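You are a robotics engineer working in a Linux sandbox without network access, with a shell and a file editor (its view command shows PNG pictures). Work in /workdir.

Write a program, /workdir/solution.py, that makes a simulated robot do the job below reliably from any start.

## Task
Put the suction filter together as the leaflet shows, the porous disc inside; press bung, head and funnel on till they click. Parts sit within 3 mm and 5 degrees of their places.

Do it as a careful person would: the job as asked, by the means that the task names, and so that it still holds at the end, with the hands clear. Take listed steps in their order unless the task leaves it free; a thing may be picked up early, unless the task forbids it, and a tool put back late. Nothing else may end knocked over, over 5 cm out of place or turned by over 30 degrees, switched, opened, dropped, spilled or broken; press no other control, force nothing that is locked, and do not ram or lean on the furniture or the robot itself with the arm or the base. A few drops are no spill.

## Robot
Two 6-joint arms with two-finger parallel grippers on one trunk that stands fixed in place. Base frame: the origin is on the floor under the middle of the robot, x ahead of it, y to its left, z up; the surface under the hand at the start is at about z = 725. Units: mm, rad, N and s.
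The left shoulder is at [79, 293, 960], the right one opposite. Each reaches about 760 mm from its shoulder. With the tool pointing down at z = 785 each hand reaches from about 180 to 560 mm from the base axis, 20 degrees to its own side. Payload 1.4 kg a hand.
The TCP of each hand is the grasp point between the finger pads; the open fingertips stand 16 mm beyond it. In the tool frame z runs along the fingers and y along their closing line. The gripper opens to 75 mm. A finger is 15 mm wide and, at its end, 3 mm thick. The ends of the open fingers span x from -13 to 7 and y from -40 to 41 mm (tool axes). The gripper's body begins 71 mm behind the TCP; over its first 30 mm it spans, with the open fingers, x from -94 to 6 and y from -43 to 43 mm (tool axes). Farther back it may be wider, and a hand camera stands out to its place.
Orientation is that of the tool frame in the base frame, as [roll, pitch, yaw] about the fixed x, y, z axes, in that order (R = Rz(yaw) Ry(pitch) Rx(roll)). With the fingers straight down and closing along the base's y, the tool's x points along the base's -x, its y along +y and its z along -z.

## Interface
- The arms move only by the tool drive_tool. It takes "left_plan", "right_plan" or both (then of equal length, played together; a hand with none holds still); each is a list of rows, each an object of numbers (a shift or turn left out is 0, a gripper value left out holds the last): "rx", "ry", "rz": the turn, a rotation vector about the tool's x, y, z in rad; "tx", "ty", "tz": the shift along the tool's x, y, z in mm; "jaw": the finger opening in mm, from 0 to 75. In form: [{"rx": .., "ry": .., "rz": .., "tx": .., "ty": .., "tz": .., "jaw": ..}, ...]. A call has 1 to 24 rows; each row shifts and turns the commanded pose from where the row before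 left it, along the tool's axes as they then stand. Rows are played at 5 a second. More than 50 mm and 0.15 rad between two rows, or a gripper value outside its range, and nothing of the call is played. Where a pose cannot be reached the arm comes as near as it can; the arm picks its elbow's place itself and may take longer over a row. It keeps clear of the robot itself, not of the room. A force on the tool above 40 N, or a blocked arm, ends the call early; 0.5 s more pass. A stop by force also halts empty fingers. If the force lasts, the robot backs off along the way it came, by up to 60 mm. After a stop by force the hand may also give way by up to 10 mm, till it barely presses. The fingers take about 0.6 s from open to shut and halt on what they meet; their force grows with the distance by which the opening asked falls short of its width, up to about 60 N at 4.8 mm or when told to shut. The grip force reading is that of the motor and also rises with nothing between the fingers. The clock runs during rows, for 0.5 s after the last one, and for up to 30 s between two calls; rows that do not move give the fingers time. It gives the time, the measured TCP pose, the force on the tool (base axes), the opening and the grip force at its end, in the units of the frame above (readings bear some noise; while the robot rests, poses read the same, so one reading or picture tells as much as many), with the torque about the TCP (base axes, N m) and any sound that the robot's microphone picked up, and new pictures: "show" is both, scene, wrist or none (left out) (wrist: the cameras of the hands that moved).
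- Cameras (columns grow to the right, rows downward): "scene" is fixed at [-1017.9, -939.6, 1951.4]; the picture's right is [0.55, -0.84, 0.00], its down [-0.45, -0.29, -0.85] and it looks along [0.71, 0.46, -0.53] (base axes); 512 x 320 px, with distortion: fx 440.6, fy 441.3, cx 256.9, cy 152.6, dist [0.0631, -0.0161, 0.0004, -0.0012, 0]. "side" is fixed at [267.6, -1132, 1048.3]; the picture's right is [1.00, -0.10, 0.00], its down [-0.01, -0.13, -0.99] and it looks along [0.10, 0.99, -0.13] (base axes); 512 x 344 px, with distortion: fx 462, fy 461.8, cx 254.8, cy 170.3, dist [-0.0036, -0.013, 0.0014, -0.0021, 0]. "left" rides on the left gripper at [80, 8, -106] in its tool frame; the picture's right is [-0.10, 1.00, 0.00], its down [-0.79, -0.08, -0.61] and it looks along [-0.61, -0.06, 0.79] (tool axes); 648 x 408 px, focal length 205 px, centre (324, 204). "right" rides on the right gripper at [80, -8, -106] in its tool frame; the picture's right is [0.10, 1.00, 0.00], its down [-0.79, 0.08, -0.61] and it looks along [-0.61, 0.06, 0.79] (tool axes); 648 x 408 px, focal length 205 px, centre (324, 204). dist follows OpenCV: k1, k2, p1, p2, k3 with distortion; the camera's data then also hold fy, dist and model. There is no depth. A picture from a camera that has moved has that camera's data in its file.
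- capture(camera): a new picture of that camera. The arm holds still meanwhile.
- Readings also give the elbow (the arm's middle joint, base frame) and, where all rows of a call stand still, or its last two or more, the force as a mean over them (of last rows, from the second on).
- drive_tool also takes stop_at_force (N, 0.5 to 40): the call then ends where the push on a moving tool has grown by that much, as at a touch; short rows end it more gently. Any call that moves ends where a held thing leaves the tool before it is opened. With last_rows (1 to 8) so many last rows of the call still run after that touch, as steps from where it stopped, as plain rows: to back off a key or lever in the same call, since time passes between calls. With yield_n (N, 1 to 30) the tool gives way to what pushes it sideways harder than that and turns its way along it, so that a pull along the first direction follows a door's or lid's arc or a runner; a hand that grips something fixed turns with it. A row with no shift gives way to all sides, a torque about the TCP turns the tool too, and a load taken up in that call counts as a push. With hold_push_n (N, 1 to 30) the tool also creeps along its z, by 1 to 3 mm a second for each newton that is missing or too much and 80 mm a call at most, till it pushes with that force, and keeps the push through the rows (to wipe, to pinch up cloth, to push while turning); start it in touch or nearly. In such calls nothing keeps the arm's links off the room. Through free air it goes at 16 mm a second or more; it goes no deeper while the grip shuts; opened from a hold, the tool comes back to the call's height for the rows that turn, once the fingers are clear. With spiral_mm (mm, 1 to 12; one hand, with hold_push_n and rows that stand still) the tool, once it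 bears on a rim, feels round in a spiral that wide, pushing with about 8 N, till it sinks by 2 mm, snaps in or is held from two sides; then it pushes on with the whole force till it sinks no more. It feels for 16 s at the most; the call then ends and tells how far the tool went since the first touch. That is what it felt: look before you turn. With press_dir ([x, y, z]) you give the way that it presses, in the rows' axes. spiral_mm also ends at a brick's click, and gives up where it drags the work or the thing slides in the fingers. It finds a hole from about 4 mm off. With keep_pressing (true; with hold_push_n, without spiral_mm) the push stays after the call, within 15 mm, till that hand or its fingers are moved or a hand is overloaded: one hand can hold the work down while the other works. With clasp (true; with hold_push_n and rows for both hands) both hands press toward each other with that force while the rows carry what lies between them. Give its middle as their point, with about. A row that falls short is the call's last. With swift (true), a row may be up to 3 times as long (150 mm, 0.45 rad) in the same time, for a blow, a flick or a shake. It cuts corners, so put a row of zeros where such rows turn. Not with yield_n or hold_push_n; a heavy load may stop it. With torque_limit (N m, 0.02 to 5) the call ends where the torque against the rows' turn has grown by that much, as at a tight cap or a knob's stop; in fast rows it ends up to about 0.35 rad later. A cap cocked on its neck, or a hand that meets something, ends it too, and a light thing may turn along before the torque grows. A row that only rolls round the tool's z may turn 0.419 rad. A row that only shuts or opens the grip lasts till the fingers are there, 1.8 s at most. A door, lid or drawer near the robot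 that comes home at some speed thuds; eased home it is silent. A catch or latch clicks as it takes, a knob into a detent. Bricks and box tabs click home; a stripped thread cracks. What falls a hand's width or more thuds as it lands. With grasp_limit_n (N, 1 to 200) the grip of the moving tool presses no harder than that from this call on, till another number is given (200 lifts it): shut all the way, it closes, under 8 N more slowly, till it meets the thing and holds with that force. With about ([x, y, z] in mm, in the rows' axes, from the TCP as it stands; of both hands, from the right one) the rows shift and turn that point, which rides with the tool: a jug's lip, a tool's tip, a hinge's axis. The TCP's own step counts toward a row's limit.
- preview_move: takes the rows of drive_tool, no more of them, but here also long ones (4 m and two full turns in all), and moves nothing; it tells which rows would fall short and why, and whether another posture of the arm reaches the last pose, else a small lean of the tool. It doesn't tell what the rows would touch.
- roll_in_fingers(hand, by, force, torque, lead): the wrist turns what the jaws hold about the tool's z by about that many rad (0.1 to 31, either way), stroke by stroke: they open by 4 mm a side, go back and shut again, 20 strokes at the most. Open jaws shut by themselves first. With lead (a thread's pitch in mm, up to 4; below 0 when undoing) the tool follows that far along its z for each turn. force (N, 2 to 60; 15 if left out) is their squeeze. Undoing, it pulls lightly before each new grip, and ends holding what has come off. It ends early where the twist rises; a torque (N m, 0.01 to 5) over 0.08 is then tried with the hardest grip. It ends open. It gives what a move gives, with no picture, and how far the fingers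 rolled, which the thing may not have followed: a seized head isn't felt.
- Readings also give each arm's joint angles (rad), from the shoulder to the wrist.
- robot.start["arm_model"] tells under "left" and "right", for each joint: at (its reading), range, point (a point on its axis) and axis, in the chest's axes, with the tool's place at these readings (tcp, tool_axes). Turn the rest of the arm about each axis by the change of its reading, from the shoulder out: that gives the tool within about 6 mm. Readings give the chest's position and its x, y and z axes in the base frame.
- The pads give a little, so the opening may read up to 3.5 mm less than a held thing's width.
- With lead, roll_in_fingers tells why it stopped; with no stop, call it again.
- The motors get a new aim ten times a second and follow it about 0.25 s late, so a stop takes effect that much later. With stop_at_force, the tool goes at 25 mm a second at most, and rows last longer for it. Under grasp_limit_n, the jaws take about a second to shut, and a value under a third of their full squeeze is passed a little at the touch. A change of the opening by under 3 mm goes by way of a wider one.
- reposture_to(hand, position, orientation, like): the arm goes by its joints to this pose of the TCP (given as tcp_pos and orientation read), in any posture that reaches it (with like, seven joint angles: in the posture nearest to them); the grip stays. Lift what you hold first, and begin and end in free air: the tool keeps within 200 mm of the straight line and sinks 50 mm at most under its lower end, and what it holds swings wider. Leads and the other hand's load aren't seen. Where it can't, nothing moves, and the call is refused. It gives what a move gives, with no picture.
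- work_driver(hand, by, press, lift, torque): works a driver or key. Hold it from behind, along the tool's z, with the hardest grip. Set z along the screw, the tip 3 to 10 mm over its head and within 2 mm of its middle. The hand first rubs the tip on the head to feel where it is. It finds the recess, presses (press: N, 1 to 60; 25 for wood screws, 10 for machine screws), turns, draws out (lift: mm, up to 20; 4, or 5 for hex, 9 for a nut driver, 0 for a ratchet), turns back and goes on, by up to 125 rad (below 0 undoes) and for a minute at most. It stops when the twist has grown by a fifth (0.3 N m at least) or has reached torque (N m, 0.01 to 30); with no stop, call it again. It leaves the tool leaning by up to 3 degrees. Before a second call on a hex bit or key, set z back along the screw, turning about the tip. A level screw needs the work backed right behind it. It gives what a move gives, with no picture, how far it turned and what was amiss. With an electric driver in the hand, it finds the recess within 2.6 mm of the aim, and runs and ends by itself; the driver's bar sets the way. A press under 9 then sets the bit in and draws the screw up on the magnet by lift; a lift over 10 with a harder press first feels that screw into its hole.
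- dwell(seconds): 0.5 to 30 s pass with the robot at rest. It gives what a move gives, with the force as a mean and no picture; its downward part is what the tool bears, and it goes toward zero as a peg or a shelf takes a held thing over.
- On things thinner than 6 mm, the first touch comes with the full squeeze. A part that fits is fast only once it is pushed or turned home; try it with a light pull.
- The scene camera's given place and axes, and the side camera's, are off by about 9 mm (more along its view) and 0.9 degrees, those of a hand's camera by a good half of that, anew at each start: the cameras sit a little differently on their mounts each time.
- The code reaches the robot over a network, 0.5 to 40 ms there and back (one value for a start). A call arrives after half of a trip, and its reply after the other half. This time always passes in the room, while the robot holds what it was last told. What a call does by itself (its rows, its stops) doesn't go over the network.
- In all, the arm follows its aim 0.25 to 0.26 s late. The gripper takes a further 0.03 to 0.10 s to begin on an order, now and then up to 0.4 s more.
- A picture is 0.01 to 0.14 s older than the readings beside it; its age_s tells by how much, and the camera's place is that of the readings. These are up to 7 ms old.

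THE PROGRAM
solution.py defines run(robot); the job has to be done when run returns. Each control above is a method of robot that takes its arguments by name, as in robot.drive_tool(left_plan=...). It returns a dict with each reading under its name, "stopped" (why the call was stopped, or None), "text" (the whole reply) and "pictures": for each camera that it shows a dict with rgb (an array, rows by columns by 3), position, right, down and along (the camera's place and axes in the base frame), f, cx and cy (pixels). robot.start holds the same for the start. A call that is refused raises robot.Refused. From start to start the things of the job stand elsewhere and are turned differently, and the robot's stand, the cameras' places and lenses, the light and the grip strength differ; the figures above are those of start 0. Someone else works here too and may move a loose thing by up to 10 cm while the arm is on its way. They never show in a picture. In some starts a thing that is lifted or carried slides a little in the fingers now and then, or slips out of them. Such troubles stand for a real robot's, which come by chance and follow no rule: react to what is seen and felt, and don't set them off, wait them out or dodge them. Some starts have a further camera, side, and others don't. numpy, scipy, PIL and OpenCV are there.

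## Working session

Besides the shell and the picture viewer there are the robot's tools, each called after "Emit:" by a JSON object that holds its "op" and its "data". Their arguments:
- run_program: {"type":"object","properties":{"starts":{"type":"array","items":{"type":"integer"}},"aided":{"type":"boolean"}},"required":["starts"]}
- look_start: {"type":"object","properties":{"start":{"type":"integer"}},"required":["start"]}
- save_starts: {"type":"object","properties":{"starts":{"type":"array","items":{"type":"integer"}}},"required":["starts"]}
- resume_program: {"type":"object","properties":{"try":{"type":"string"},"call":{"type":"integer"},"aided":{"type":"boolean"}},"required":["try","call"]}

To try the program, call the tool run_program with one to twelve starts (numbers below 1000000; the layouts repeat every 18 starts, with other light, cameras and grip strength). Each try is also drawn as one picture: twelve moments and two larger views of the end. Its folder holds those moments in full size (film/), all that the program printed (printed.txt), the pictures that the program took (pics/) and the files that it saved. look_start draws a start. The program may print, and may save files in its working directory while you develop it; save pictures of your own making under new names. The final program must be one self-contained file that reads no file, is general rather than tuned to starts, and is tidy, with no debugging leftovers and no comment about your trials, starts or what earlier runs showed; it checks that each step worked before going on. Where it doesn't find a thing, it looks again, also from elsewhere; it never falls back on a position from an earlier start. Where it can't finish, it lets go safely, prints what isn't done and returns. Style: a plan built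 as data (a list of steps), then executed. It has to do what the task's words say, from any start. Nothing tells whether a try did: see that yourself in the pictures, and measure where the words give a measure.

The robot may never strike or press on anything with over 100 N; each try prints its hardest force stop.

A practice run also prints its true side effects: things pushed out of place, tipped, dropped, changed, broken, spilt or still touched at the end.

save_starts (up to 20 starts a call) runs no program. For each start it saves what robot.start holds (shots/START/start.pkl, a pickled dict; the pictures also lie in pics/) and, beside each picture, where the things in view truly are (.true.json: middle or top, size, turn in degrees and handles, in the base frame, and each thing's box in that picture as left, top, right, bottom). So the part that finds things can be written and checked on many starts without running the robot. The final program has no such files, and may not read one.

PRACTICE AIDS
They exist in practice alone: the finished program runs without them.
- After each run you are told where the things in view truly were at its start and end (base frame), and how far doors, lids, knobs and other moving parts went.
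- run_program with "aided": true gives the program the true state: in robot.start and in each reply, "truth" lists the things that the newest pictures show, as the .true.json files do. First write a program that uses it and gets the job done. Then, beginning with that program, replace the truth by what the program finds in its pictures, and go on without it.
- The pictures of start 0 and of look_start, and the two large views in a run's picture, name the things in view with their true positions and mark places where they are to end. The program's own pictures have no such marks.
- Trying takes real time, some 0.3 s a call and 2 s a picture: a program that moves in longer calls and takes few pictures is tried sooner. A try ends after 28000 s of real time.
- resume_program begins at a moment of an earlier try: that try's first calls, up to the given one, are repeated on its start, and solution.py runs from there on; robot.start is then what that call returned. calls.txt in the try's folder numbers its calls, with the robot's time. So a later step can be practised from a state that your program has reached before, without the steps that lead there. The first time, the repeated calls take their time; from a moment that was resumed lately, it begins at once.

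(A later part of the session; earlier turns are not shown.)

```bash
cd /workdir && cat src/a_geometry.py src/c_parts.py; cat dev/sum.sh; cat dev/body.py
```

```text
"""Puts the suction filter together: bung, head, disc, funnel and lid, one on top of the other.

The arms' readings are some degrees off, so each hand calibrates itself as it goes: its camera against
its own fingers, its joints against the outline of the green board. All places are kept in the board's
frame: origin on the table under its middle, x away from the robot, z up; units are mm, rad and N.
The parts are solids of revolution and are found by fitting their contours to the hand cameras' pictures.
"""
import re
from collections import Counter
from copy import copy
from dataclasses import dataclass
from typing import Callable

import cv2
import numpy as np
from scipy.spatial.transform import Rotation

cv2.setNumThreads(1)

TABLE_Z = 725.0
BOARD_HALF = np.array([115.0, 250.0])
BOARD_TOP = 8.0
FOOT_AT = np.array([25.0, 0.0, BOARD_TOP])
FOOT_HALF = np.array([50.0, 70.0])
FOOT_TOP = 22.0
UP = np.array([0.0, 0.0, 1.0])
DEG = np.pi / 180


class Setback(Exception):
    """An attempt went wrong in a way that a fresh look and another attempt may mend."""


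# ---------------------------------------------------------------------------------------------- geometry

def norm(v):
    return np.linalg.norm(v, axis=-1)


def dot(a, b):
    return (a * b).sum(-1)


def unit(v):
    return v / (norm(v)[..., None] + 1e-12)


def turn(rotvec):
    """Rotation matrices of rotation vectors."""
    rotvec = np.array(rotvec, float)
    return Rotation.from_rotvec(rotvec.reshape(-1, 3)).as_matrix().reshape(rotvec.shape + (3,))


def rotvec_of(matrix):
    return Rotation.from_matrix(matrix.reshape(-1, 3, 3)).as_rotvec().reshape(matrix.shape[:-1])


def angle_between(a, b):
    return np.arctan2(norm(np.cross(a, b)), dot(a, b))


def swing(a, b):
    """The least rotation that takes the direction a to b."""
    return turn(unit(np.cross(a, b) + [0, 1e-9, 0]) * angle_between(a, b)[..., None])


def frame(axes=np.eye(3), origin=(0, 0, 0)):
    """Homogeneous transforms; both arguments may be batches."""
    origin = np.asarray(origin, float)
    pose = np.zeros(np.broadcast_shapes(axes.shape[:-2], origin.shape[:-1]) + (4, 4))
    pose[..., :3, :3], pose[..., :3, 3], pose[..., 3, 3] = axes, origin, 1
    return pose


def origin_of(pose):
    return pose[..., :3, 3]


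def axes_of(pose):
    return pose[..., :3, :3]


def axis_of(pose):
    return pose[..., :3, 2]


def inverse(pose):
    return np.linalg.inv(pose)


def carry(pose, points):
    """Points (n, 3) given in a frame, or in each of a batch of frames, as seen from outside."""
    return points @ np.swapaxes(axes_of(pose), -1, -2) + origin_of(pose)[..., None, :]


def shifted(pose, by):
    return frame(axes_of(pose), origin_of(pose) + by)


def nudged(pose, change):
    """The pose turned about its own origin by change[:3] and shifted by change[3:], in outer axes."""
    return frame(turn(change[..., :3]) @ axes_of(pose), origin_of(pose) + change[..., 3:])


def change_between(start, end):
    """The change with which nudged() takes start to end."""
    spin = rotvec_of(axes_of(end) @ np.swapaxes(axes_of(start), -1, -2))
    return np.concatenate([spin, origin_of(end) - origin_of(start)], -1)


def pointing_down(heading, lean):
    """Tool axes with the fingers down, then leant so that they point that far toward the heading."""
    heading, lean = np.asarray(heading, float)[..., None], np.asarray(lean, float)[..., None]
    return turn(heading * UP) @ turn(lean * [0, -1, 0]) @ np.diag([-1.0, 1.0, -1.0])


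def box_distance(points, middle, half):
    """Signed distance to a box, in as many dimensions as the points have."""
    beyond = abs(points - middle) - half
    return norm(np.maximum(beyond, 0)) + np.minimum(beyond.max(-1), 0)


def ground_height(points):
    """Height of the table, the board or the foot's plate under the points."""
    on_board = (abs(points[..., :2]) < BOARD_HALF).all(-1)
    on_foot = (abs(points[..., :2] - FOOT_AT[:2]) < FOOT_HALF).all(-1)
    return np.where(on_foot, FOOT_TOP, on_board * BOARD_TOP)


# -------------------------------------------------------------------------------------------- kinematics

class Chain:
    """One arm as its motors read it, in the base frame: a waist, three parallel joints and a wrist."""

    def __init__(self, model, chest):
        self.live = norm(np.array(model["axis"])) > 0.5
        self.at = np.array(model["at"])[self.live]
        self.limits = np.array(model["range"])[self.live]
        self.points = np.array(model["point"])[self.live] + chest
        self.axes = unit(np.array(model["axis"])[self.live])
        self.tool = frame(turn(rotvec_of(np.array(model["tool_axes"]).T)), np.array(model["tcp"]) + chest)

    def links(self, joints):
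        """How far each link has moved from where the model has it."""
        spins = turn((joints - self.at)[..., None] * self.axes)
        steps = frame(spins, self.points - (spins @ self.points[..., None])[..., 0])
        moved = [steps[..., 0, :, :]]
        for index in range(1, 6):
            moved.append(moved[-1] @ steps[..., index, :, :])
        return moved

    def forward(self, joints):
        return self.links(joints)[-1] @ self.tool

    def jacobian(self, joints):
        """Turn and shift of the tool (rows) for a turn of each joint (columns)."""
        return change_between(self.forward(joints), self.forward(joints + 1e-5 * np.eye(6))).T / 1e-5

    def solve(self, pose):
        """The joints for tool poses, and how far (rad) they are from their ends and from a straight elbow."""
        waist, yaw_axis, roll_axis = self.points[0], self.axes[4], self.axes[5]
        wrist0 = self.points[5] + roll_axis * dot(self.points[4] - self.points[5], roll_axis)
        moved = pose @ inverse(self.tool)
        wrist = carry(moved, wrist0[None])[..., 0, :]
        out0, out = np.cross(self.axes[1], UP), unit((wrist - waist) * [1, 1, 0])
        heading = np.arctan2(np.cross(out0, out)[..., 2], dot(out0, out))

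        def flat(vector, outward=out0):
            return dot(vector, outward) + 1j * vector[..., 2]

        upper, fore = flat(self.points[2] - self.points[1]), flat(self.points[3] - self.points[2])
        pitch = np.angle(flat(axes_of(moved) @ roll_axis, out) / flat(roll_axis))
        reach = (flat(wrist - waist, out) - flat(self.points[1] - waist)
                 - flat(wrist0 - self.points[3]) * np.exp(1j * pitch))
        cosine = (abs(reach) ** 2 + abs(upper) ** 2 - abs(fore) ** 2) / (2 * abs(reach) * abs(upper))
        shoulder = np.angle(reach / upper * np.exp(1j * np.arccos(np.clip(cosine, -1, 1))))
        elbow = np.angle((reach - upper * np.exp(1j * shoulder)) / fore)
        arm = turn(heading[..., None] * UP) @ turn(-pitch[..., None] * self.axes[1])
        rest = np.swapaxes(arm, -1, -2) @ axes_of(moved)
        third = np.cross(yaw_axis, roll_axis)
        yaw = np.arctan2(dot(third, rest @ roll_axis), dot(roll_axis, rest @ roll_axis))
        roll = np.arctan2(dot(third, yaw_axis @ rest), dot(yaw_axis, yaw_axis @ rest))
        joints = self.at + np.stack([heading * self.axes[0, 2], -shoulder, shoulder - elbow, elbow - pitch,
                                     yaw, roll], -1)
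        middle = self.limits.mean(1)
        joints = (joints - middle + np.pi) % (2 * np.pi) - np.pi + middle
        return joints, np.minimum(self.slack(joints), (0.985 * (abs(upper) + abs(fore)) - abs(reach)) / 240)

    def slack(self, joints):
        return np.minimum(joints - self.limits[:, 0], self.limits[:, 1] - joints).min(-1)


class Calibration:
    """Learns, from sightings of the board, where a tool truly is for a given reading.

    The unknowns are the joints' offsets, the joints' gains, the stand of the arm and the seat of the hand."""

    SPREAD = np.r_[np.array([1, 1.5, 1.5, 3.5, 2.5, 2.5]) * DEG, [0.008] * 6,
                   np.array([0.8, 1, 4]) * DEG, 35, 35, 8, [0.25 * DEG] * 3, [0.8] * 3]
    JITTER = np.diag(np.r_[[0.14 * DEG] * 3, [0.6] * 3] ** 2)

    def __init__(self, chain):
        self.chain = chain
        self.base = frame()
        self.values = np.zeros(len(self.SPREAD))
        self.covariance = np.eye(len(self.SPREAD))
        self.sightings = []

    def corrections(self, joints, values):
        """The transforms that go before and after a read pose to make it the true one."""
        offset, gain, stand, seat = np.split(values * self.SPREAD, 4, -1)
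        waist = frame(origin=self.chain.points[0])
        bent = self.chain.forward(joints + offset + gain * (joints - self.chain.at))
        before = self.base @ nudged(waist, stand) @ inverse(waist) @ bent @ inverse(self.chain.forward(joints))
        return before, nudged(frame(), seat)

    def true_pose(self, read, values=None):
        before, after = self.corrections(self.chain.solve(read)[0], self.values if values is None else values)
        return before @ read @ after

    def read_pose(self, true):
        joints = self.chain.at
        for _ in range(3):
            before, after = self.corrections(joints, self.values)
            read = inverse(before) @ true @ inverse(after)
            joints = self.chain.solve(read)[0]
        return read

    def linearised(self, reads, mount):
        """The camera's poses for readings, and how they change with the unknowns."""
        cameras = self.true_pose(reads) @ mount
        varied = self.true_pose(reads, (self.values + 1e-3 * np.eye(len(self.values)))[:, None]) @ mount
        return cameras, change_between(cameras, varied).transpose(1, 2, 0) / 1e-3

    def predict(self, read, mount):
        """The camera's pose for a reading, with its covariance."""
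        (camera,), (slope,) = self.linearised(read[None], mount)
        return camera, slope @ self.covariance @ slope.T + self.JITTER

    def learn(self, read, mount, sighting):
        camera, rows, targets = sighting
        whiten = np.linalg.inv(np.linalg.cholesky(np.eye(6) + rows @ self.JITTER @ rows.T))
        self.sightings.append((read, camera, whiten @ rows, whiten @ targets))
        reads, seen, rows, targets = map(np.array, zip(*self.sightings))
        for step in range(4):
            cameras, slopes = self.linearised(reads, mount)
            misses = (rows @ change_between(seen, cameras)[..., None])[..., 0] - targets
            trust = 1 / np.sqrt(1 + (step > 1) * dot(misses, misses) / 40)
            slope = (rows @ slopes * trust[:, None, None]).reshape(-1, len(self.values))
            self.covariance = np.linalg.inv(slope.T @ slope + np.eye(len(self.values)))
            self.values = self.values - self.covariance @ (slope.T @ (misses * trust[:, None]).ravel() + self.values)


# ------------------------------------------------------------------------------------------------- parts

TOUCH, PRESS, FIRM_PRESS = 4.0, 12.0, 24.0


@dataclass(eq=False)
class Part:
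    """A part of the filter; heights are measured from its lower end."""
    name: str
    shape: Shape
    base: "Part" = None      # the part that it goes on
    seat: float = 0          # the height of its place on that part
    entry: float = 0         # how far the two overlap
    push: float = TOUCH      # how hard it is pushed in while held; a part that takes more than a touch clicks
    colour: int = STEEL      # the colour by which it is found
    mark: float = 0          # the height of the bulk of that colour
    grips: tuple = ()        # (radius, height of the fingertips) for fitting it, the best first
    waist: tuple = ()        # (radius, height) where it can be held from any side
    top: tuple = ()          # (radius, height) where fingertips can press on it
    rests: tuple = ()        # the tilts, in degrees, at which it can lie when not upright

    @property
    def clicks(self):
        return self.push > TOUCH

    @property
    def place(self):
        """Its pose in the finished filter."""
        return shifted(self.base.place, self.seat * UP) if self.base else frame(origin=FOOT_AT)


FOOT = Part("foot", Shape((16.4, 15, STEEL), (24, 15), (24, 58), (17.8, 58), (16.4, 56)))
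BUNG = Part("bung", Shape((6.2, 0, RED), (14.2, 0), (16, 1.8), (16, 16), (22, 16), (22, 29), (7.7, 29), (6.2, 27.4)),
            base=FOOT, seat=42, entry=16, push=PRESS, colour=RED, mark=20,
            grips=((22, 12), (22, 18)), waist=(22, 22), top=(14, 29), rests=(68, 90, 180))
HEAD = Part("head", Shape((0, 0, BLUE), (4.2, 0), (5.5, 1.4), (5.5, 28), (12, 28), (28, 40), (28, 50), (23.7, 50),
                          (23.7, 55.8), (20.5, 55.8), (20.5, 50), (0, 50)),
            base=BUNG, seat=1.4, entry=27.6, push=FIRM_PRESS, colour=BLUE, mark=48,
            grips=((28, 25), (28, 34)), waist=(28, 45), top=(12, 50), rests=(61, 180))
DISC = Part("disc", Shape((0, 0, CREAM), (19, 0), (20, 1), (20, 11.2), (0, 11.2)),
            base=HEAD, seat=50, entry=6, colour=CREAM, mark=9,
            grips=((20, 3.5), (20, 6)), waist=(20, 6), top=(12, 11.2))
FUNNEL = Part("funnel", Shape((24.2, 0, WHITE), (28.1, 0, NAVY), (28.1, 10.5, WHITE), (28.1, 75), (24.2, 75)),
              base=HEAD, seat=50, entry=6, push=PRESS, colour=NAVY, mark=5,
              grips=((28, 40), (28, 54)), waist=(28, 37), rests=(90, 180))
LID = Part("lid", Shape((0, 0, YELLOW), (21.5, 0), (23, 1.5), (23, 8.4), (29, 8.4), (29, 11.2), (8.7, 11.2),
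                        (8.7, 27.8), (0, 27.8)),
           base=FUNNEL, seat=67, entry=8, colour=YELLOW, mark=12,
           grips=((8.7, 13.5),), waist=(29, 10), top=(4, 27.8), rests=(140, 180))
PARTS = (BUNG, LID, HEAD, FUNNEL, DISC)


def post(radius, height):
    return Shape((0, 0, WHITE), (radius, 0), (radius, height), (0, height))


# The two rests that are fixed to the board, and the foot's nozzle.
FIXTURES = [(post(13, 12), frame(origin=(-55, 125, BOARD_TOP))), (post(17, 28), frame(origin=(55, -135, BOARD_TOP))),
            (post(7, 32), frame(turn([0, np.pi / 2, 0]), FOOT_AT + [23, 0, 30]))]

GRID_STEP = 5.0
GROUND = np.mgrid[-300:241:GRID_STEP, -420:421:GRID_STEP, 0:1][..., 0].transpose(1, 2, 0)
GROUND[..., 2] = ground_height(GROUND)
SURE, DOUBTFUL = 0.62, 0.35


def tilted(tilt, count):
    """So many axes with that tilt (degrees), evenly spread around the vertical."""
    headings = np.linspace(0, 2 * np.pi, count if 0 < tilt < 180 else 1, endpoint=False)
    return turn(headings[:, None] * UP) @ turn([0, tilt * DEG, 0]) @ UP


ABOUT_UPRIGHT = np.vstack([UP, tilted(14, 4)])


def best_views(views, place, count):
    """The views that show a place and its surroundings best."""
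    around = place + 20 * np.vstack([np.eye(3), -np.eye(3)])
    merits = [view.shows(around).mean() / norm(origin_of(view.camera) - place) for view in views]
    return [views[index] for index in np.argsort(merits)[::-1][:count] if merits[index] > 0]


def likeliest_spots(votes, grid, others, count):
    for shape, pose in others:
        votes[shape.distance(pose, grid) < 8] = 0
    spots = []
    while len(spots) < count and votes.max() > 0.03:
        spots.append(grid.reshape(-1, 3)[votes.argmax()])
        votes[(norm(grid - spots[-1]) < 45) | (votes < 0.3 * votes.max())] = 0
    return spots


def colour_spots(part, views, height, others):
    """Places at that height over the ground where the views agree on the part's colour."""
    grid, votes, voters = GROUND + height * UP, 0, 1
    for view in views:
        colour, shown = view.colours[part.colour], view.shows(grid)
        if part.colour == NAVY:
            colour = colour * (cv2.dilate(cv2.erode(colour, np.ones((11, 11))), np.ones((21, 21))) < 0.2)
        votes += np.sqrt(cv2.GaussianBlur(sample(colour, view.project(grid)) ** 2 * shown, (0, 0), 2.5))
        voters += cv2.GaussianBlur(1.0 * shown, (0, 0), 2.5)
    return likeliest_spots(votes / voters, grid, others, 5)


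def rim_spots(part, views, others):
    """Places where the views agree on the thin bright ring that the top of a standing tube shows."""
    grid, votes, voters = GROUND + part.shape.height * UP, 0, 1
    ring = ramp(abs(GRID_STEP * np.hypot(*np.mgrid[-7:8, -7:8]) - part.shape.radius + 2), GRID_STEP, 0)
    for view in views:
        lines = ramp(cv2.morphologyEx(view.rgb.min(2), cv2.MORPH_TOPHAT, np.ones((9, 9))), 15, 45)
        shown = view.shows(grid)
        votes += cv2.filter2D(1.0 * sample(cv2.dilate(lines, None), view.project(grid)) * shown, -1, ring / ring.sum())
        voters += cv2.filter2D(1.0 * shown, -1, ring / ring.sum())
    return likeliest_spots(votes / voters, grid, others, 2)


def guesses_at(part, spot, axes, views, others):
    """For each axis, the resting pose near the spot that the views bear out best, with its support."""
    reach = 32 if part is FUNNEL else 16
    offsets = np.mgrid[-reach:reach + 1:4, -reach:reach + 1:4, 0:1].reshape(3, -1).T
    for axis in axes:
        poses = part.shape.resting(spot + offsets + axis * (part.shape.height / 2 - part.mark), axis)
        middle = poses[len(poses) // 2]
        scores = support(part.shape, middle, views, others, origin_of(poses) - origin_of(middle), slack=2.5)
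        yield scores.max(), poses[scores.argmax()]


def guesses_on_ground(part, tilt, views, others):
    """Poses in which the part rests with about that tilt, clear of the foot, with their support."""
    axes = tilted(tilt, 16) if tilt else ABOUT_UPRIGHT
    height = origin_of(part.shape.resting(GROUND[0, 0], axes[0]))[2] + part.mark * axes[0, 2]
    spots = colour_spots(part, views, height, others)
    if part is FUNNEL and tilt != 90:
        spots += rim_spots(part, views, others)
    for spot in spots:
        for score, pose in guesses_at(part, spot, axes, best_views(views, spot, 3), others):
            if part.shape.distance(pose, FOOT_AT + FOOT.shape.rims).min() > -4:
                yield score, pose


def guesses_on_seat(part, seat, views, others):
    """Poses in which the part sits in its place, or has stuck on the way there, with their support."""
    shifts = np.mgrid[-8:9:4, -8:9:4, 0:part.entry + 4:4].reshape(3, -1).T
    near = best_views(views, part.shape.middle(seat), 3)
    for pose in frame(swing(UP, ABOUT_UPRIGHT), origin_of(seat)):
        scores = support(part.shape, pose, near, others, shifts, slack=2.5)
        yield scores.max(), shifted(pose, shifts[scores.argmax()])


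def best_fit(part, guesses, views, others):
    """Fits the likeliest of the guesses to the views; gives the best pose and its support."""
    best = (None, -1.0)
    for _, guess in sorted(guesses, key=lambda each: -each[0])[:3]:
        near = best_views(views, part.shape.middle(guess), 4)
        pose = fit_shape(part.shape, guess, near, others, shift=(10, 10, 2))
        score = support(part.shape, pose, near, others)[0]
        debug("  ", part.name, round(_, 2), part.shape.middle(pose), axis_of(pose), round(score, 2))
        if score > best[1]:
            best = (pose, score)
    return best


def detect(part, views, others, seat=None):
    """Searches the views for a part, on the ground and on its seat; gives the best pose and its support."""
    families = [guesses_on_ground(part, tilt, views, others) for tilt in (0,) + part.rests]
    if seat is not None:
        families.append(guesses_on_seat(part, seat, views, others))
    return max((best_fit(part, guesses, views, others) for guesses in families), key=lambda each: each[1])
#!/bin/bash
# compact log of a run
grep 'STEP\|move \|pushed\|placed\|TEXT\|STOPPED\|PRINT\|tight\|rebased\|Error\|cpu' /workdir/runs/$1/out.txt | sed -e 's/  */ /g' -e 's/ [0-9]*s\]/]/' -e 's/ grasp [0-9]*//' -e 's/ direct.*//' -e 's/ eased .*\] / /' -e 's/TEXT heard: //' | cut -c1-${2:-140}
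from off import *
import re as RE
def it(d):
    f=open(d+'/log.pkl','rb')
    while True:
        try: yield pickle.load(f)
        except EOFError: return
cmd={};ch={}
for i,(n,k,r) in enumerate(it('../runs/'+sys.argv[1])):
    if i==0:
        for h in ('left','right'): ch[h]=Chain(r['arm_model'][h],r['chest position']); cmd[h]=rd(r,h)
    for h in cmd:
        if h+'_plan' not in k: continue
        P=[cmd[h]]
        for row in k[h+'_plan']: P.append(P[-1]@nudged(frame(),np.array([row.get(a,0.) for a in ROW_KEYS])))
        if n=='drive_tool':
            cmd[h]=P[-1] if norm(origin_of(P[-1]-rd(r,h)))<9 and 'out of reach' not in r['text'] else rd(r,h); jaw=r[h+'_grip_width']
        m=RE.search(r"row (\d+): the arm would meet.*?short by ([\d.]+)",r['text'])
        if m and (i<114 or i>131 and i%3==0 or n=='drive_tool'):
            j=int(m[1]); B=hand_bulk(jaw,1 if h=='left' else -1); out=[]
            for p in P[j-1:j+1]:
                c=carry(p,B[:,:3]); d=box_distance(c,*SHELF)-B[:,3]; out+=[d.min().round(1)]
            print(i,h,'row',j,'/',len(P)-1,'short',m[2],origin_of(p).round(),'step',origin_of(P[j]-P[j-1]).round(),'shelf',*out,B[d.argmin()],c[d.argmin()].round(),ch[h].solve(p)[0].round(1))
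```

```bash
cd /workdir && ls; ls runs 2>/dev/null | tail -12; ls dev; d=$(ls -d */020_start3); echo $d; dev/sum.sh $d 170 | grep -v 'would fall' | tail -40
```

```text
dev
mont.py
pics
runs
shots
solution.py
src
start0
v
016_start0
016_start1
016_start13
016_start4
017_start13
017_start16
018_start16
019_start16
019_start5
020_start3
020_start5
020_start6
__pycache__
base.py
body.py
build.py
cal1.py
cal2.py
cal3.py
d4.pkl
det5.py
det5b.py
det6.py
detb.py
ed.py
fing.py
harness.py
hist.py
mock.py
mont.py
off.py
pl.py
prelude.py
prof.py
reach.py
sh.py
show1.py
stiff.py
sum.sh
t1.py
t10.py
t11.py
t12.py
t2.py
t3.py
t4.py
t5.py
t6.py
t7.py
t8.py
t9.py
tr.py
trk.py
txt.py
vis0.py
x_survey.py
x_wrist.py
runs/020_start3grep: /workdir/runs/runs/020_start3/out.txt: No such file or directory
```

```bash
cd /workdir && dev/sum.sh 020_start3 170 | grep -v 'would fall' | tail -40; echo ------; dev/sum.sh 020_start5 170 | grep -v 'would fall' | head -30; cd dev; python body.py 020_start3 | head -30
```

```text
[46] pushed 4.9 0
[49] placed 0.88 [-1.48 -0.63 2.46] bung [24.45 -0.91 66.96] tilt 0.9 [0.86 0.22] true [25. 0. 66.] tilt 0 @49
[49] STEP press the bung on till it clicks 1
[61] snap
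[62] pushed -0.0 1
[63] STEP put the head into the bung 1
[63] move head 1 lean 15.0 costs 1.8 2.0 3.8
[102] snap
[103] pushed 0.2 2
[106] placed 0.82 [-0.17 0.33 -0.05] head [25.02 1.01 79.47] tilt 0.1 [-0.08 -0.05] true [25. 0. 79.] tilt 0 @106
[106] STEP lay the disc into the head 1
[106] move disc 1 lean 20.0 costs 5.1 2.9 8.0
[131] tight route right -0.2568294965214406
[132] PRINT Could not lay the disc into the head this time: the right arm has no clear way.
[132] STEP lay the disc into the head 2
[132] move disc 1 lean 30.0 costs 4.9 3.9 8.8
[140] TEXT right hand out of reach, approached as far as the arm can: row 3 (row 3: the arm would meet the robot's body; short by 4.0 mm and 0.0 rad)
[140] PRINT Could not lay the disc into the head this time: the right arm was stopped (out of reach).
[140] STEP lay the disc into the head 3
[140] move disc 1 lean 25.0 costs 5.6 3.3 8.9
[148] TEXT right hand out of reach, approached as far as the arm can: row 2 (row 2: the arm would meet the robot's body; short by 4.0 mm and 0.0 rad)
[148] PRINT Could not lay the disc into the head this time: the right arm was stopped (out of reach).
[148] STEP lay the disc into the head 4
[148] move disc 1 lean 35.0 costs 4.7 4.7 9.5
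[172] tight route right -0.029634786408468727
[173] PRINT Could not lay the disc into the head this time: the right arm has no clear way.
[173] STEP lay the disc into the head 5
[173] move disc 0 lean 25.0 costs 4.5 5.4 10.0
[212] pushed 0.1 2
[215] placed 0.64 [ 0.49 -0.35 -0.44] disc [ 25.19 -0.02 106.79] tilt 1.2 [-0.45 1.1 ] true [ 25. 0. 107.] tilt 0 @215
[215] STEP put the funnel on the head 1
[215] move funnel 1 lean 15.0 costs 3.0 1.7 4.7
[221] PRINT Could not put the funnel on the head this time: the funnel is not where it was.
[221] STEP put the funnel on the head 2
[227] move funnel 1 lean -10.0 costs 2.4 4.3 6.8
[235] TEXT right hand out of reach, approached as far as the arm can: row 3 (row 3: the arm would meet the robot's body; short by 4.0 mm and 0.0 rad)
[235] PRINT Could not put the funnel on the head this time: the right arm was stopped (out of reach).
 if LOG['bad'] > SETBACKS: raise RuntimeError('setbacks')
RuntimeError: setbacks
[235] cpu 36.761022294
------
[0] STEP find the foot 1
[12] STEP put the bung into the foot 1
[12] move bung 0 lean 60.0 costs 9.3 12.4 21.7
[23] PRINT Could not put the bung into the foot this time: the left hand has met something.
[23] STEP put the bung into the foot 2
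[23] move bung 0 lean -30.0 costs inf 12.0 inf
[23] move bung 0 lean -68.0 costs 6.0 inf 21.6
[39] PRINT Could not put the bung into the foot this time: the fingers did not close on the bung.
[39] STEP put the bung into the foot 3
[40] move bung 0 lean -68.0 costs 7.4 inf 22.0
[44] PRINT The bung is no longer where it was.
[44] PRINT Could not put the bung into the foot this time: something has been moved.
[44] STEP put the bung into the foot 4
[44] move bung 0 lean 105.0 costs 4.0 inf 19.2
[71] pushed 0.8 0
[73] STEP put the bung into the foot 5
[73] move bung 0 lean 30.0 costs 3.4 4.4 7.8
[114] pushed 5.7 0
[117] placed 0.92 [-0.07 0.14 1.32] bung [25.77 -1.66 65.83] tilt 0.6 [-0.62 -0.1 ] true [25. 1. 66.] tilt 0 @117
[117] STEP press the bung on till it clicks 1
[129] snap
[129] pushed 1.7 1
[130] STEP put the head into the bung 1
[130] move head 1 lean 35.0 costs 2.4 5.2 7.6
[173] snap
[174] pushed -0.9 2
[177] placed 0.76 [0.1 1.09 0.08] head [25.4 1.19 79.87] tilt 0.2 [-0.22 0.08] true [26. 1. 79.] tilt 0 @177
[177] STEP lay the disc into the head 1
[177] move disc 0 lean 25.0 costs 2.6 4.4 7.0
[218] pushed 2.8 2
112 right row 11 / 11 short 10.0 [217. 160. 811.] step [-19.  -1.   0.] shelf 11.2 -8.1 [  5.3   53.75 -62.     6.24] [155. 148. 863.] [1.2 0.7 1.6 0.4 1.6 0. ]
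113 right row 11 / 11 short 10.0 [217. 160. 811.] step [-19.  -1.   0.] shelf 11.2 -8.1 [  5.3   53.75 -62.     6.24] [155. 148. 863.] [1.2 0.7 1.6 0.4 1.6 0. ]
132 right row 6 / 6 short 18.0 [217. 160. 811.] step [ -1.  -1. -17.] shelf -7.5 -8.1 [  5.3   53.75 -62.     6.24] [155. 148. 863.] [1.2 0.7 1.6 0.4 1.6 0. ]
140 right row 3 / 10 short 4.0 [225. 160. 795.] step [ 0.  0. -4.] shelf -5.2 -9.2 [-90.    54.15 -62.     6.24] [149. 137. 887.] [ 1.1  0.8  1.5  0.6  1.1 -1.3]
148 right row 2 / 10 short 4.0 [222. 164. 793.] step [-0.  0. -4.] shelf -12.5 -15.1 [-90.    54.   -62.     6.24] [148. 120. 879.] [ 1.2  0.9  1.3  0.9  1.1 -1.6]
156 right row 11 / 11 short 17.0 [214. 159. 812.] step [-19.  -1.   0.] shelf 3.2 -15.6 [  5.3   54.   -62.     6.24] [148. 135. 855.] [ 1.3  0.6  1.9 -0.1  1.6  0. ]
159 right row 10 / 10 short 18.0 [214. 159. 812.] step [-17.  -1.  -7.] shelf 1.2 -15.6 [  5.3   54.   -62.     6.24] [148. 135. 855.] [ 1.3  0.6  1.9 -0.1  1.6  0. ]
162 right row 12 / 12 short 19.0 [214. 159. 812.] step [-13.  -2. -13.] shelf -2.5 -15.6 [  5.3   54.   -62.     6.24] [148. 135. 855.] [ 1.3  0.6  1.9 -0.1  1.6  0. ]
165 right row 11 / 12 short 9.0 [216. 162. 831.] step [ -1.  -2. -19.] shelf -9.6 -14.0 [  5.3   54.   -62.     6.24] [149. 138. 874.] [ 1.3  0.5  1.9 -0.   1.6  0. ]
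168 right row 17 / 17 short 19.0 [214. 159. 812.] step [-10.  -4. -15.] shelf -5.3 -15.6 [  5.3   54.   -62.     6.24] [148. 135. 855.] [ 1.3  0.6  1.9 -0.1  1.6  0. ]
171 right row 17 / 18 short 9.0 [216. 164. 831.] step [ -2.  -4. -19.] shelf -8.4 -13.3 [  5.3   54.   -62.     6.24] [150. 140. 874.] [ 1.3  0.5  1.9 -0.   1.6  0. ]
235 right row 3 / 10 short 4.0 [202.  17. 812.] step [-0. -0. -5.] shelf -1.0 -1.0 [  5.3   62.5  -52.     5.44] [161.  61. 867.] [1.1 0.7 1.7 0.9 1.5 0.4]
```

```bash
cd /workdir && cat src/b_vision.py
```

```text
# ------------------------------------------------------------------------------------------------ shapes

RED, BLUE, YELLOW, CREAM, WHITE, STEEL, GREEN, NAVY = range(8)


class Shape:
    """A solid of revolution about z. Its profile is a list of (radius, height), with the colour where a new
    one begins, that runs outward along the underside, up the outside and back inward."""

    def __init__(self, *profile):
        self.corners = np.array([corner[:2] for corner in profile], float)
        self.colours = np.zeros(len(profile), int)
        for index, corner in enumerate(profile):
            if len(corner) > 2:
                self.colours[index:] = corner[2]
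        self.runs = np.roll(self.corners, -1, 0) - self.corners
        self.normals = unit(self.runs[:, ::-1] * [1, -1])
        self.radius, self.height = self.corners.max(0)
        rings = [(r, z, a) for r, z in self.corners if r > 0
                 for a in np.linspace(0, 2 * np.pi, max(14, int(2 * r)), endpoint=False)]
        r, z, a = np.array(rings).T
        self.rims = np.c_[r * np.cos(a), r * np.sin(a), z]
        self.rim_tangents = np.c_[-np.sin(a), np.cos(a), 0 * a]

    def middle(self, pose):
        return origin_of(pose) + axis_of(pose) * self.height / 2

    def contour(self, eye):
        """Points and tangents of the rims, and of the outline of the walls as seen from the eye."""
        points, tangents = [self.rims], [self.rim_tangents]
        for corner, run, normal in zip(self.corners, self.runs, self.normals):
            if normal[0] < 0.3 or norm(run) < 3:
                continue
            cosine = (dot(normal, corner) - normal[1] * eye[2]) / (normal[0] * norm(eye[:2]))
            if abs(cosine) >= 1:
                continue
            count = int(norm(run) / 3)
            places = corner + run * (np.arange(count)[:, None] + 0.5) / count + 0.02 * normal
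            for angle in np.arctan2(eye[1], eye[0]) + np.arccos(cosine) * np.array([-1, 1]):
                plane = np.array([[np.cos(angle), np.sin(angle), 0], UP])
                points.append(places @ plane)
                tangents.append(np.tile(unit(run) @ plane, (count, 1)))
        return np.vstack(points), np.vstack(tangents)

    def cast(self, eye, rays):
        """How far unit rays from the eye run till they meet the shape, and the colour there (-1: none)."""
        across, along = self.normals.T
        level = dot(self.normals, self.corners) - along * eye[2]
        a = across ** 2 * (1 - rays[:, 2:] ** 2) - (along * rays[:, 2:]) ** 2 + 1e-15
        b = across ** 2 * (rays[:, :2] @ eye[:2])[:, None] + level * along * rays[:, 2:]
        c = across ** 2 * dot(eye[:2], eye[:2]) - level ** 2
        root = np.sqrt(np.maximum(b * b - a * c, 0))
        ranges = np.stack([-b - root, -b + root]) / a
        x, y, z = (eye[k] + ranges * rays[:, k:k + 1] for k in range(3))
        r, z = np.hypot(x, y) - self.corners[:, 0], z - self.corners[:, 1]
        share = (r * self.runs[:, 0] + z * self.runs[:, 1]) / dot(self.runs, self.runs)
        met = (abs(r * across + z * along) < 0.005) & (share >= 0) & (share <= 1) & (ranges > 0)
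        ranges = np.where(met, ranges, np.inf).min(0)
        nearest = ranges.min(1)
        return nearest, np.where(np.isfinite(nearest), self.colours[ranges.argmin(1)], -1)

    def distance(self, pose, points):
        """Signed distance from the cylinders that the outer walls enclose."""
        local = (points - origin_of(pose)) @ axes_of(pose)
        flat = np.stack([np.hypot(local[..., 0], local[..., 1]), local[..., 2]], -1)
        return np.min([box_distance(flat, [0, z + rise / 2], [r + max(flare, 0), rise / 2])
                       for (r, z), (flare, rise) in zip(self.corners, self.runs) if rise > 0], 0)

    def resting(self, middles, axis):
        """Poses with that axis in which the shape touches the ground, its middle over the given places."""
        poses = frame(swing(UP, axis), middles * [1, 1, 0] - axis * self.height / 2)
        rims = carry(poses, self.rims[::2] * [0.94, 0.94, 1])
        return shifted(poses, (ground_height(rims) - rims[..., 2]).max(-1)[..., None] * UP)


# ---------------------------------------------------------------------------------------------- pictures

# Outlines of the left hand's open fingers as its camera sees them, in tool axes; the right hand mirrors them.
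FINGER_OUTLINES = (
    np.array([[-21.4, 60.1, -68.6], [3.7, 62.0, -67.3], [5.1, 60.9, -49.7], [5.8, 44.7, -12.7], [5.0, 40.2, 15.4],
              [4.6, 37.4, 15.9], [-7.4, 37.4, 12.6], [-59.9, 40.1, -48.9]]),
    np.array([[-52.8, -39.5, -39.1], [-7.3, -37.6, 15.0], [5.9, -38.0, 16.3], [4.8, -40.9, 14.5], [5.3, -45.2, -11.5],
              [5.3, -63.0, -53.6], [5.2, -63.1, -61.5], [-55.4, -62.5, -61.9]]))
WIDE_OPEN = 75.0


def ramp(value, low, high):
    return np.clip((value - low) / (high - low), 0, 1)


def sample(image, pixels):
    """The image at pixel places (..., 2), interpolated."""
    places = pixels.reshape(-1, pixels.shape[-2], 2).astype(np.float32)
    values = cv2.remap(image, places, None, cv2.INTER_LINEAR, borderMode=cv2.BORDER_REPLICATE)
    return values.reshape(pixels.shape[:-1] + image.shape[2:])


def peak_near(values, index):
    """For each row, where the parabola through the values around the index peaks."""
    index = np.clip(index, 1, values.shape[1] - 2)
    low, top, high = (values[np.arange(len(values)), index + k] for k in (-1, 0, 1))
    return index + np.clip((low - high) / (2 * np.minimum(low - 2 * top + high, -1e-6)), -1, 1)


def likeness(rgb):
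    """How well white-balanced pixels fit each colour, from 0 to 1; the colours make a new first axis."""
    red, green, blue = np.log(np.moveaxis(rgb, -1, 0) + 4)
    warm, cool = red - green, blue - green
    light = ramp(green, 3.3, 3.9)
    return np.stack([
        ramp(warm, 0.27, 0.6) * ramp(cool, -0.6, -0.35),
        ramp(cool, 0.1, 0.32) * ramp(-warm, 0.1, 0.3),
        ramp(-cool, 0.45, 0.85) * ramp(warm, -0.25, -0.05) * ramp(-warm, -0.7, -0.5),
        ramp(-cool - 0.3 * warm, 0.0, 0.09) * ramp(cool, -0.55, -0.4) * ramp(-abs(warm), -0.38, -0.22) * light,
        ramp(-abs(cool), -0.3, -0.15) * ramp(-abs(warm), -0.45, -0.25) * light,
        np.ones_like(red),
        ramp(-warm, 0.2, 0.35) * ramp(-cool, 0.05, 0.15),
        ramp(cool, 0.05, 0.2) * ramp(-warm, 0.05, 0.2)])


class View:
    """A hand camera's picture, white-balanced on the table, with the camera's pose in the board's frame."""

    def __init__(self, picture, read, jaw, side):
        self.read, self.jaw, self.side = read, jaw, side
        self.focal, self.centre = picture["f"], np.array([picture["cx"], picture["cy"]]) - 0.5
        self.raw = picture["rgb"]
        rgb = self.raw.astype(np.float32)
        small = cv2.resize(rgb, None, fx=0.25, fy=0.25, interpolation=cv2.INTER_AREA).reshape(-1, 3)
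        pale = small[small.min(1) > 0.6 * small.max(1)]
        pale = pale[pale.mean(1) >= 0.6 * np.percentile(pale.mean(1), 97)]
        cast = np.median(pale / pale.mean(1, keepdims=True), 0)
        self.rgb = (rgb / cast * 200 / np.percentile(pale.mean(1), 70)).astype(np.float32)
        self.size = np.array(rgb.shape[1::-1])
        self.colours = likeness(cv2.GaussianBlur(self.rgb, (0, 0), 0.8))
        self.camera = self.mount = self.sighting = self.cover = None

    @property
    def tool(self):
        return self.camera @ inverse(self.mount)

    def project(self, points, camera=None):
        camera = self.camera if camera is None else camera
        local = (points - origin_of(camera)) @ axes_of(camera)
        return self.centre + self.focal * local[..., :2] / np.maximum(local[..., 2:], 1)

    def rays(self, pixels):
        return unit(np.c_[(pixels - self.centre) / self.focal, np.ones(len(pixels))]) @ axes_of(self.camera).T

    def frames(self, pixels):
        return ((pixels > 4) & (pixels < self.size - 5)).all(-1)

    def edge(self, points, tangents, camera=None):
        """Where points of an edge show, the edge's normals there, and how a shift moves them along those."""
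        pixels = self.project(points, camera)
        normals = unit(self.project(points + 0.05 * tangents, camera) - pixels)[:, ::-1] * [-1, 1]
        moved = self.project(points[:, None] + 0.01 * np.eye(3), camera) - pixels[:, None]
        return pixels, normals, dot(moved, normals[:, None]) / 0.01

    def finger_outlines(self):
        return [(outline + [0, sign * (self.jaw - WIDE_OPEN) / 2, 0]) * [1, self.side, 1]
                for outline, sign in zip(FINGER_OUTLINES, (1, -1))]

    def set_mount(self, mount):
        """Sets the camera's pose on the tool and marks what the fingers (1) and the hand's body (2) cover."""
        self.mount = mount
        self.cover = np.zeros(self.size[::-1], np.uint8)
        near, far = self.finger_outlines()
        body = np.array([[-45, 75, -200], [-45, 52, -68], [-45, -52, -68], [-45, -75, -200]])
        slide = np.array([[0, 20, -90], [0, 20, -60], [0, -34, -60], [0, -34, -90]]) + [0, self.jaw / 2, 0]
        for outline, mark in ((near, 1), (np.vstack([far, far[0] - [20, 0, 25]]), 1), (body, 2),
                              (slide * [1, self.side, 1], 2)):
            polygon = [self.project(outline, mount).round().astype(np.int32)]
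            cv2.fillPoly(self.cover, polygon, mark)
            cv2.polylines(self.cover, polygon, True, mark, 5)

    def shows(self, points):
        """Whether points lie in the picture, not hidden by the hand."""
        pixels = self.project(points)
        column, row = np.moveaxis(np.clip(pixels.round(), 0, self.size - 1).astype(int), -1, 0)
        local = (points - origin_of(self.tool)) @ axes_of(self.tool)
        before_fingers = (abs(local[..., 1]) < self.jaw / 2 + 1.5) | (local[..., 0] > 6) & (local[..., 2] < 16)
        return self.frames(pixels) & (self.cover[row, column] <= before_fingers)


def fit_mount(views, nominal):
    """The camera's true pose on the tool, from the outline of the open fingers in its pictures."""
    view = views[0]
    image = np.mean([each.raw for each in views], 0).max(2).astype(np.float32)
    points, tangents = [], []
    for outline in view.finger_outlines():
        for start, end in zip(outline, outline[1:]):
            count = max(1, int(norm(view.project(end, nominal) - view.project(start, nominal)) / 5))
            points += list(start + (end - start) * np.arange(1, count + 1)[:, None] / (count + 1))
            tangents += [unit(end - start) * view.side] * count
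    points, tangents = np.array(points), np.array(tangents)

    normals = view.edge(points, tangents, nominal)[1]
    shifts = np.mgrid[-14:15:1.5, -14:15:1.5, -24:25:2].reshape(3, -1).T @ axes_of(nominal).T
    pixels = view.project(points - shifts[:, None], nominal)
    smooth = np.log(np.clip(cv2.GaussianBlur(image, (0, 0), 1.5), 40, 130))
    contrast = (sample(smooth, pixels + 3 * normals) - sample(smooth, pixels - 3 * normals)).sum(1)
    mount = shifted(nominal, shifts[contrast.argmax()])

    prior = np.diag(np.r_[[0.3 * DEG] * 3, [6.0] * 3] ** -2)
    for reach in (4, 3, 2, 2, 1.5):
        pixels, normals, slopes = view.edge(points, tangents, mount)
        steps = np.arange(-reach - 1, reach + 1.1, 0.5)
        profile = sample(image, pixels[:, None] + normals[:, None] * steps[:, None])
        rise = profile[:, 4:] + profile[:, 3:-1] - profile[:, 1:-3] - profile[:, :-4]
        misses = peak_near(rise, rise.argmax(1)) / 2 - reach
        weights = ramp(rise.max(1), 15, 55) / (1 + (4 * misses / reach) ** 2) / 0.5 ** 2
        rows = -np.c_[np.cross(points - origin_of(mount), slopes), slopes]
        mount = nudged(mount, np.linalg.solve((rows.T * weights) @ rows + prior,
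                                              (rows.T * weights) @ misses + prior @ change_between(mount, nominal)))
    return mount


def board_outline(eye):
    """Points, tangents and outward directions along the board's outline as it is seen from the eye."""
    sides = []
    for outward in np.array([[1.0, 0, 0], [0, 1, 0], [-1, 0, 0], [0, -1, 0]]):
        tangent = np.cross(UP, outward)
        middle = outward * np.r_[BOARD_HALF, 0]
        middle[2] = BOARD_TOP * (dot(eye - middle, outward) < 0)
        half = abs(tangent[:2]) @ BOARD_HALF
        sides += [(middle + along * tangent, tangent, outward) for along in np.arange(5 - half, half - 4, 5)]
    return np.array(sides).transpose(1, 0, 2)


def find_board(views):
    """The rough pose of the board in the views' frame, or None: green inside its outline and pale outside."""
    points, _, outward = (values[::4] for values in board_outline(500 * UP))
    inner = np.vstack([points - 18 * outward, points[::2] * 0.7])
    places = np.mgrid[250:700:10, -350:351:10, TABLE_Z:TABLE_Z + 1].reshape(3, -1).T
    best, board = 0.25, None
    for heading in np.arange(-30, 31, 5) * DEG:
        poses = frame(turn(heading * UP), places)
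        shares = []
        for colour, ring in ((GREEN, inner), (WHITE, points + 18 * outward)):
            seen = [(view, view.project(carry(poses, ring))) for view in views]
            shares.append(np.mean([sample(view.colours[colour], pixels) * view.frames(pixels)
                                   for view, pixels in seen], (0, 2)))
        score = shares[0] * shares[1]
        if score.max() > best:
            best, board = score.max(), poses[score.argmax()]
    return board


def sight_board(view, camera, covariance):
    """Matches the board's outline, starting from a guess of the camera's pose.

    Gives (pose, rows, targets), which says that rows @ change = targets, within 1, for the change from
    that pose to the true one; or None where too little of the outline shows."""
    guess, prior = camera, np.linalg.inv(covariance)
    for share in (1, 0.5, 0.2, 0.05, 0):
        points, tangents, _ = board_outline(origin_of(camera))
        pixels, normals, slopes = view.edge(points, tangents, camera)
        rows = -np.c_[np.cross(points - origin_of(camera), slopes), slopes]
        framed = view.frames(pixels)
        if framed.sum() < 15:
            return None
        reach = np.ceil(2 + share * min(40, 3 * np.sqrt(dot(rows @ covariance, rows)[framed].max())))
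        steps = np.arange(-reach - 4, reach + 4.1, 0.5)
        profile = sample(view.rgb, pixels[:, None] + normals[:, None] * steps[:, None])
        red, like = profile[..., 0] ** 2 / 200, likeness(profile)
        rise = red[:, 10:-6] + red[:, 9:-7] - red[:, 7:-9] - red[:, 6:-10]
        merit = rise * (like[GREEN, :, :-16] > 0.3) * (like[WHITE, :, 16:] > 0.7) * (red[:, 16:] > 32)
        found = framed & (merit.max(1) > 20)
        if found.sum() < 15:
            return None
        rows, misses = rows[found], (peak_near(rise, merit.argmax(1)) / 2 - reach)[found]
        change = np.zeros(6)
        for scale in reach * np.array([1, 0.5, 0.25, 0.15, 0.15]):
            weights = 1 / (1 + ((misses - rows @ change) / scale) ** 2) / max(0.8, reach / 4) ** 2
            change = np.linalg.solve((rows.T * weights) @ rows + prior,
                                     (rows.T * weights) @ misses + prior @ change_between(camera, guess))
        camera = nudged(camera, change)
    reduced = np.linalg.qr(np.c_[rows, misses - rows @ change] * np.sqrt(weights)[:, None], mode="r")
    return camera, reduced[:6, :6], reduced[:6, 6]


def blend_sighting(guess, covariance, sighting):
    """The most likely camera pose, given a guess and what the board's outline says."""
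    if sighting is None:
        return guess
    camera, rows, targets = sighting
    prior = np.linalg.inv(covariance)
    return nudged(camera, np.linalg.solve(rows.T @ rows + prior,
                                          rows.T @ targets + prior @ change_between(camera, guess)))


class Outline:
    """The edges of a shape that show in a view, with the colours that belong on their two sides."""

    def __init__(self, view, shape, pose, others=()):
        self.view = view
        eye = origin_of(view.camera)
        local_eye = (eye - origin_of(pose)) @ axes_of(pose)
        points, tangents = shape.contour(local_eye)
        facing = shape.cast(local_eye, unit(points - local_eye))[0] > norm(points - local_eye) - 0.7
        self.count = facing.sum()
        points, tangents = carry(pose, points[facing]), tangents[facing] @ axes_of(pose).T
        clear = view.shows(points)
        for other, place in others:
            if other.distance(place, np.linspace(eye, shape.middle(pose), 15)).min() < 60:
                ranges = other.cast((eye - origin_of(place)) @ axes_of(place), unit(points - eye) @ axes_of(place))[0]
                clear &= ranges > norm(points - eye) - 2
        self.points = points[clear]
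        self.pixels, self.normals, self.slopes = view.edge(self.points, tangents[clear])
        beside = np.vstack([self.pixels - 1.5 * self.normals, self.pixels + 1.5 * self.normals])
        self.sides = shape.cast(local_eye, view.rays(beside) @ axes_of(pose))[1].reshape(2, -1)
        self.inner = self.sides[0] == self.sides[1]
        self.scale = view.focal / max(30, dot(shape.middle(pose) - eye, axis_of(view.camera)))

    def colour_fit(self, pixels, gap):
        """How well the colours at that gap on both sides fit, were the edges at these pixels (..., n, 2)."""
        own = np.maximum(self.sides.max(0), 0)
        width, height = self.view.size
        stacked = self.view.colours.reshape(-1, width)
        stands_out = np.select([(own <= YELLOW) | (own == NAVY), own == CREAM], [0.8, 0.3], 0)
        fit = 1
        for side, sign in zip(self.sides, (-1, 1)):
            depth = gap + 0.8 * ((side >= 0) & ~self.inner)[:, None]
            places = np.clip(pixels + sign * depth * self.normals, 0, self.view.size - 1)
            like = sample(stacked, places + np.where(side < 0, own, side)[:, None] * [0, height])
            fit = fit * np.where(side < 0, 1 - stands_out * like, np.where(own == CREAM, 0.4 + 0.6 * like, like))
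        return fit

    def support(self, shifts, slack):
        """How much of the outline the picture bears out, give or take the slack, for each shift of the shape;
        and how much it could."""
        if len(self.points) < 8:
            return np.zeros(len(shifts)), 0.0
        gap = max(1.5, slack * self.scale)
        pixels = self.view.project(self.points + shifts[:, None])
        low, high = (sample(self.view.rgb, pixels + sign * gap * self.normals) for sign in (-1, 1))
        contrast = norm(high - low) / (norm(high + low) / 2 + 60)
        weights = np.where(self.inner, 0.5, 1.0) / self.count
        return (ramp(contrast, 0.02, 0.14) * self.colour_fit(pixels, gap)) @ weights, weights.sum()

    def match(self, reach):
        """How far along their normals the edges are found (px, up to reach), and how much each find counts."""
        steps = np.arange(-np.ceil(reach) - 1, np.ceil(reach) + 1.1, 0.5)
        pixels = self.pixels + self.normals * steps[:, None, None]
        along = self.normals[:, ::-1] * [1, -1]
        profile = sum(sample(self.view.rgb, pixels + k * along) for k in (-1.3, 0, 1.3)) / 3
        rise = norm(profile[4:] + profile[3:-1] - profile[1:-3] - profile[:-4]).T
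        strength = rise / (norm(profile[2:-2]).T + 60)
        peaks = (rise >= np.roll(rise, 1, 1)) & (rise >= np.roll(rise, -1, 1))
        peaks[:, [0, -1]] = False
        worth = peaks * strength / (strength + 0.15) * ramp(strength, 0.02, 0.06) * self.colour_fit(pixels[2:-2], 2).T
        best = (worth * np.exp(-0.5 * (steps[2:-2] / reach) ** 2)).argmax(1)
        return steps[2] + peak_near(rise, best) / 2, worth[np.arange(len(best)), best]


def support(shape, pose, views, others=(), shifts=np.zeros((1, 3)), slack=0.8):
    """From 0 to 1, how well the views bear out that the shape is at the pose, for each shift of it."""
    shares = [Outline(view, shape, pose, others).support(shifts, slack) for view in views]
    found = sum((share[0] for share in shares), np.zeros(len(shifts)))
    return found / max(sum(share[1] for share in shares), 0.35)


def fit_shape(shape, guess, views, others=(), shift=10.0, tilt=15 * DEG, reach=5.0):
    """Moves a shape from a guess till its edges lie on those in the views.

    shift (mm, one figure or one for each axis) and tilt tell how far off the guess may be."""
    centred = shifted(guess, axis_of(guess) * shape.height / 2)
    lowered = inverse(centred) @ guess
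    prior = np.diag(np.r_[[tilt] * 3, np.ones(3) * shift] ** -2.0)
    pose = centred
    for span in reach * np.array([1, 1, 0.7, 0.5, 0.3, 0, 0]):
        rows, misses, worth, scales = [], [], [], []
        for view in views:
            outline = Outline(view, shape, pose @ lowered, others)
            if len(outline.points) < 8:
                continue
            pixels = max(2.0, span * outline.scale)
            miss, weight = outline.match(pixels)
            rows.append(np.c_[np.cross(outline.points - origin_of(pose), outline.slopes), outline.slopes])
            misses.append(miss)
            worth.append(weight)
            scales.append(np.full(len(miss), pixels))
        if not rows:
            break
        rows, misses, worth, scales = map(np.concatenate, (rows, misses, worth, scales))
        change = np.zeros(6)
        for share in (1, 0.5, 0.25, 0.2):
            weights = worth / (1 + ((misses - rows @ change) / (share * scales)) ** 2) / (0.3 * scales) ** 2
            change = np.linalg.solve((rows.T * weights) @ rows + prior,
                                     (rows.T * weights) @ misses + prior @ change_between(pose, centred))
        pose = nudged(pose, change)
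    return pose @ lowered
```

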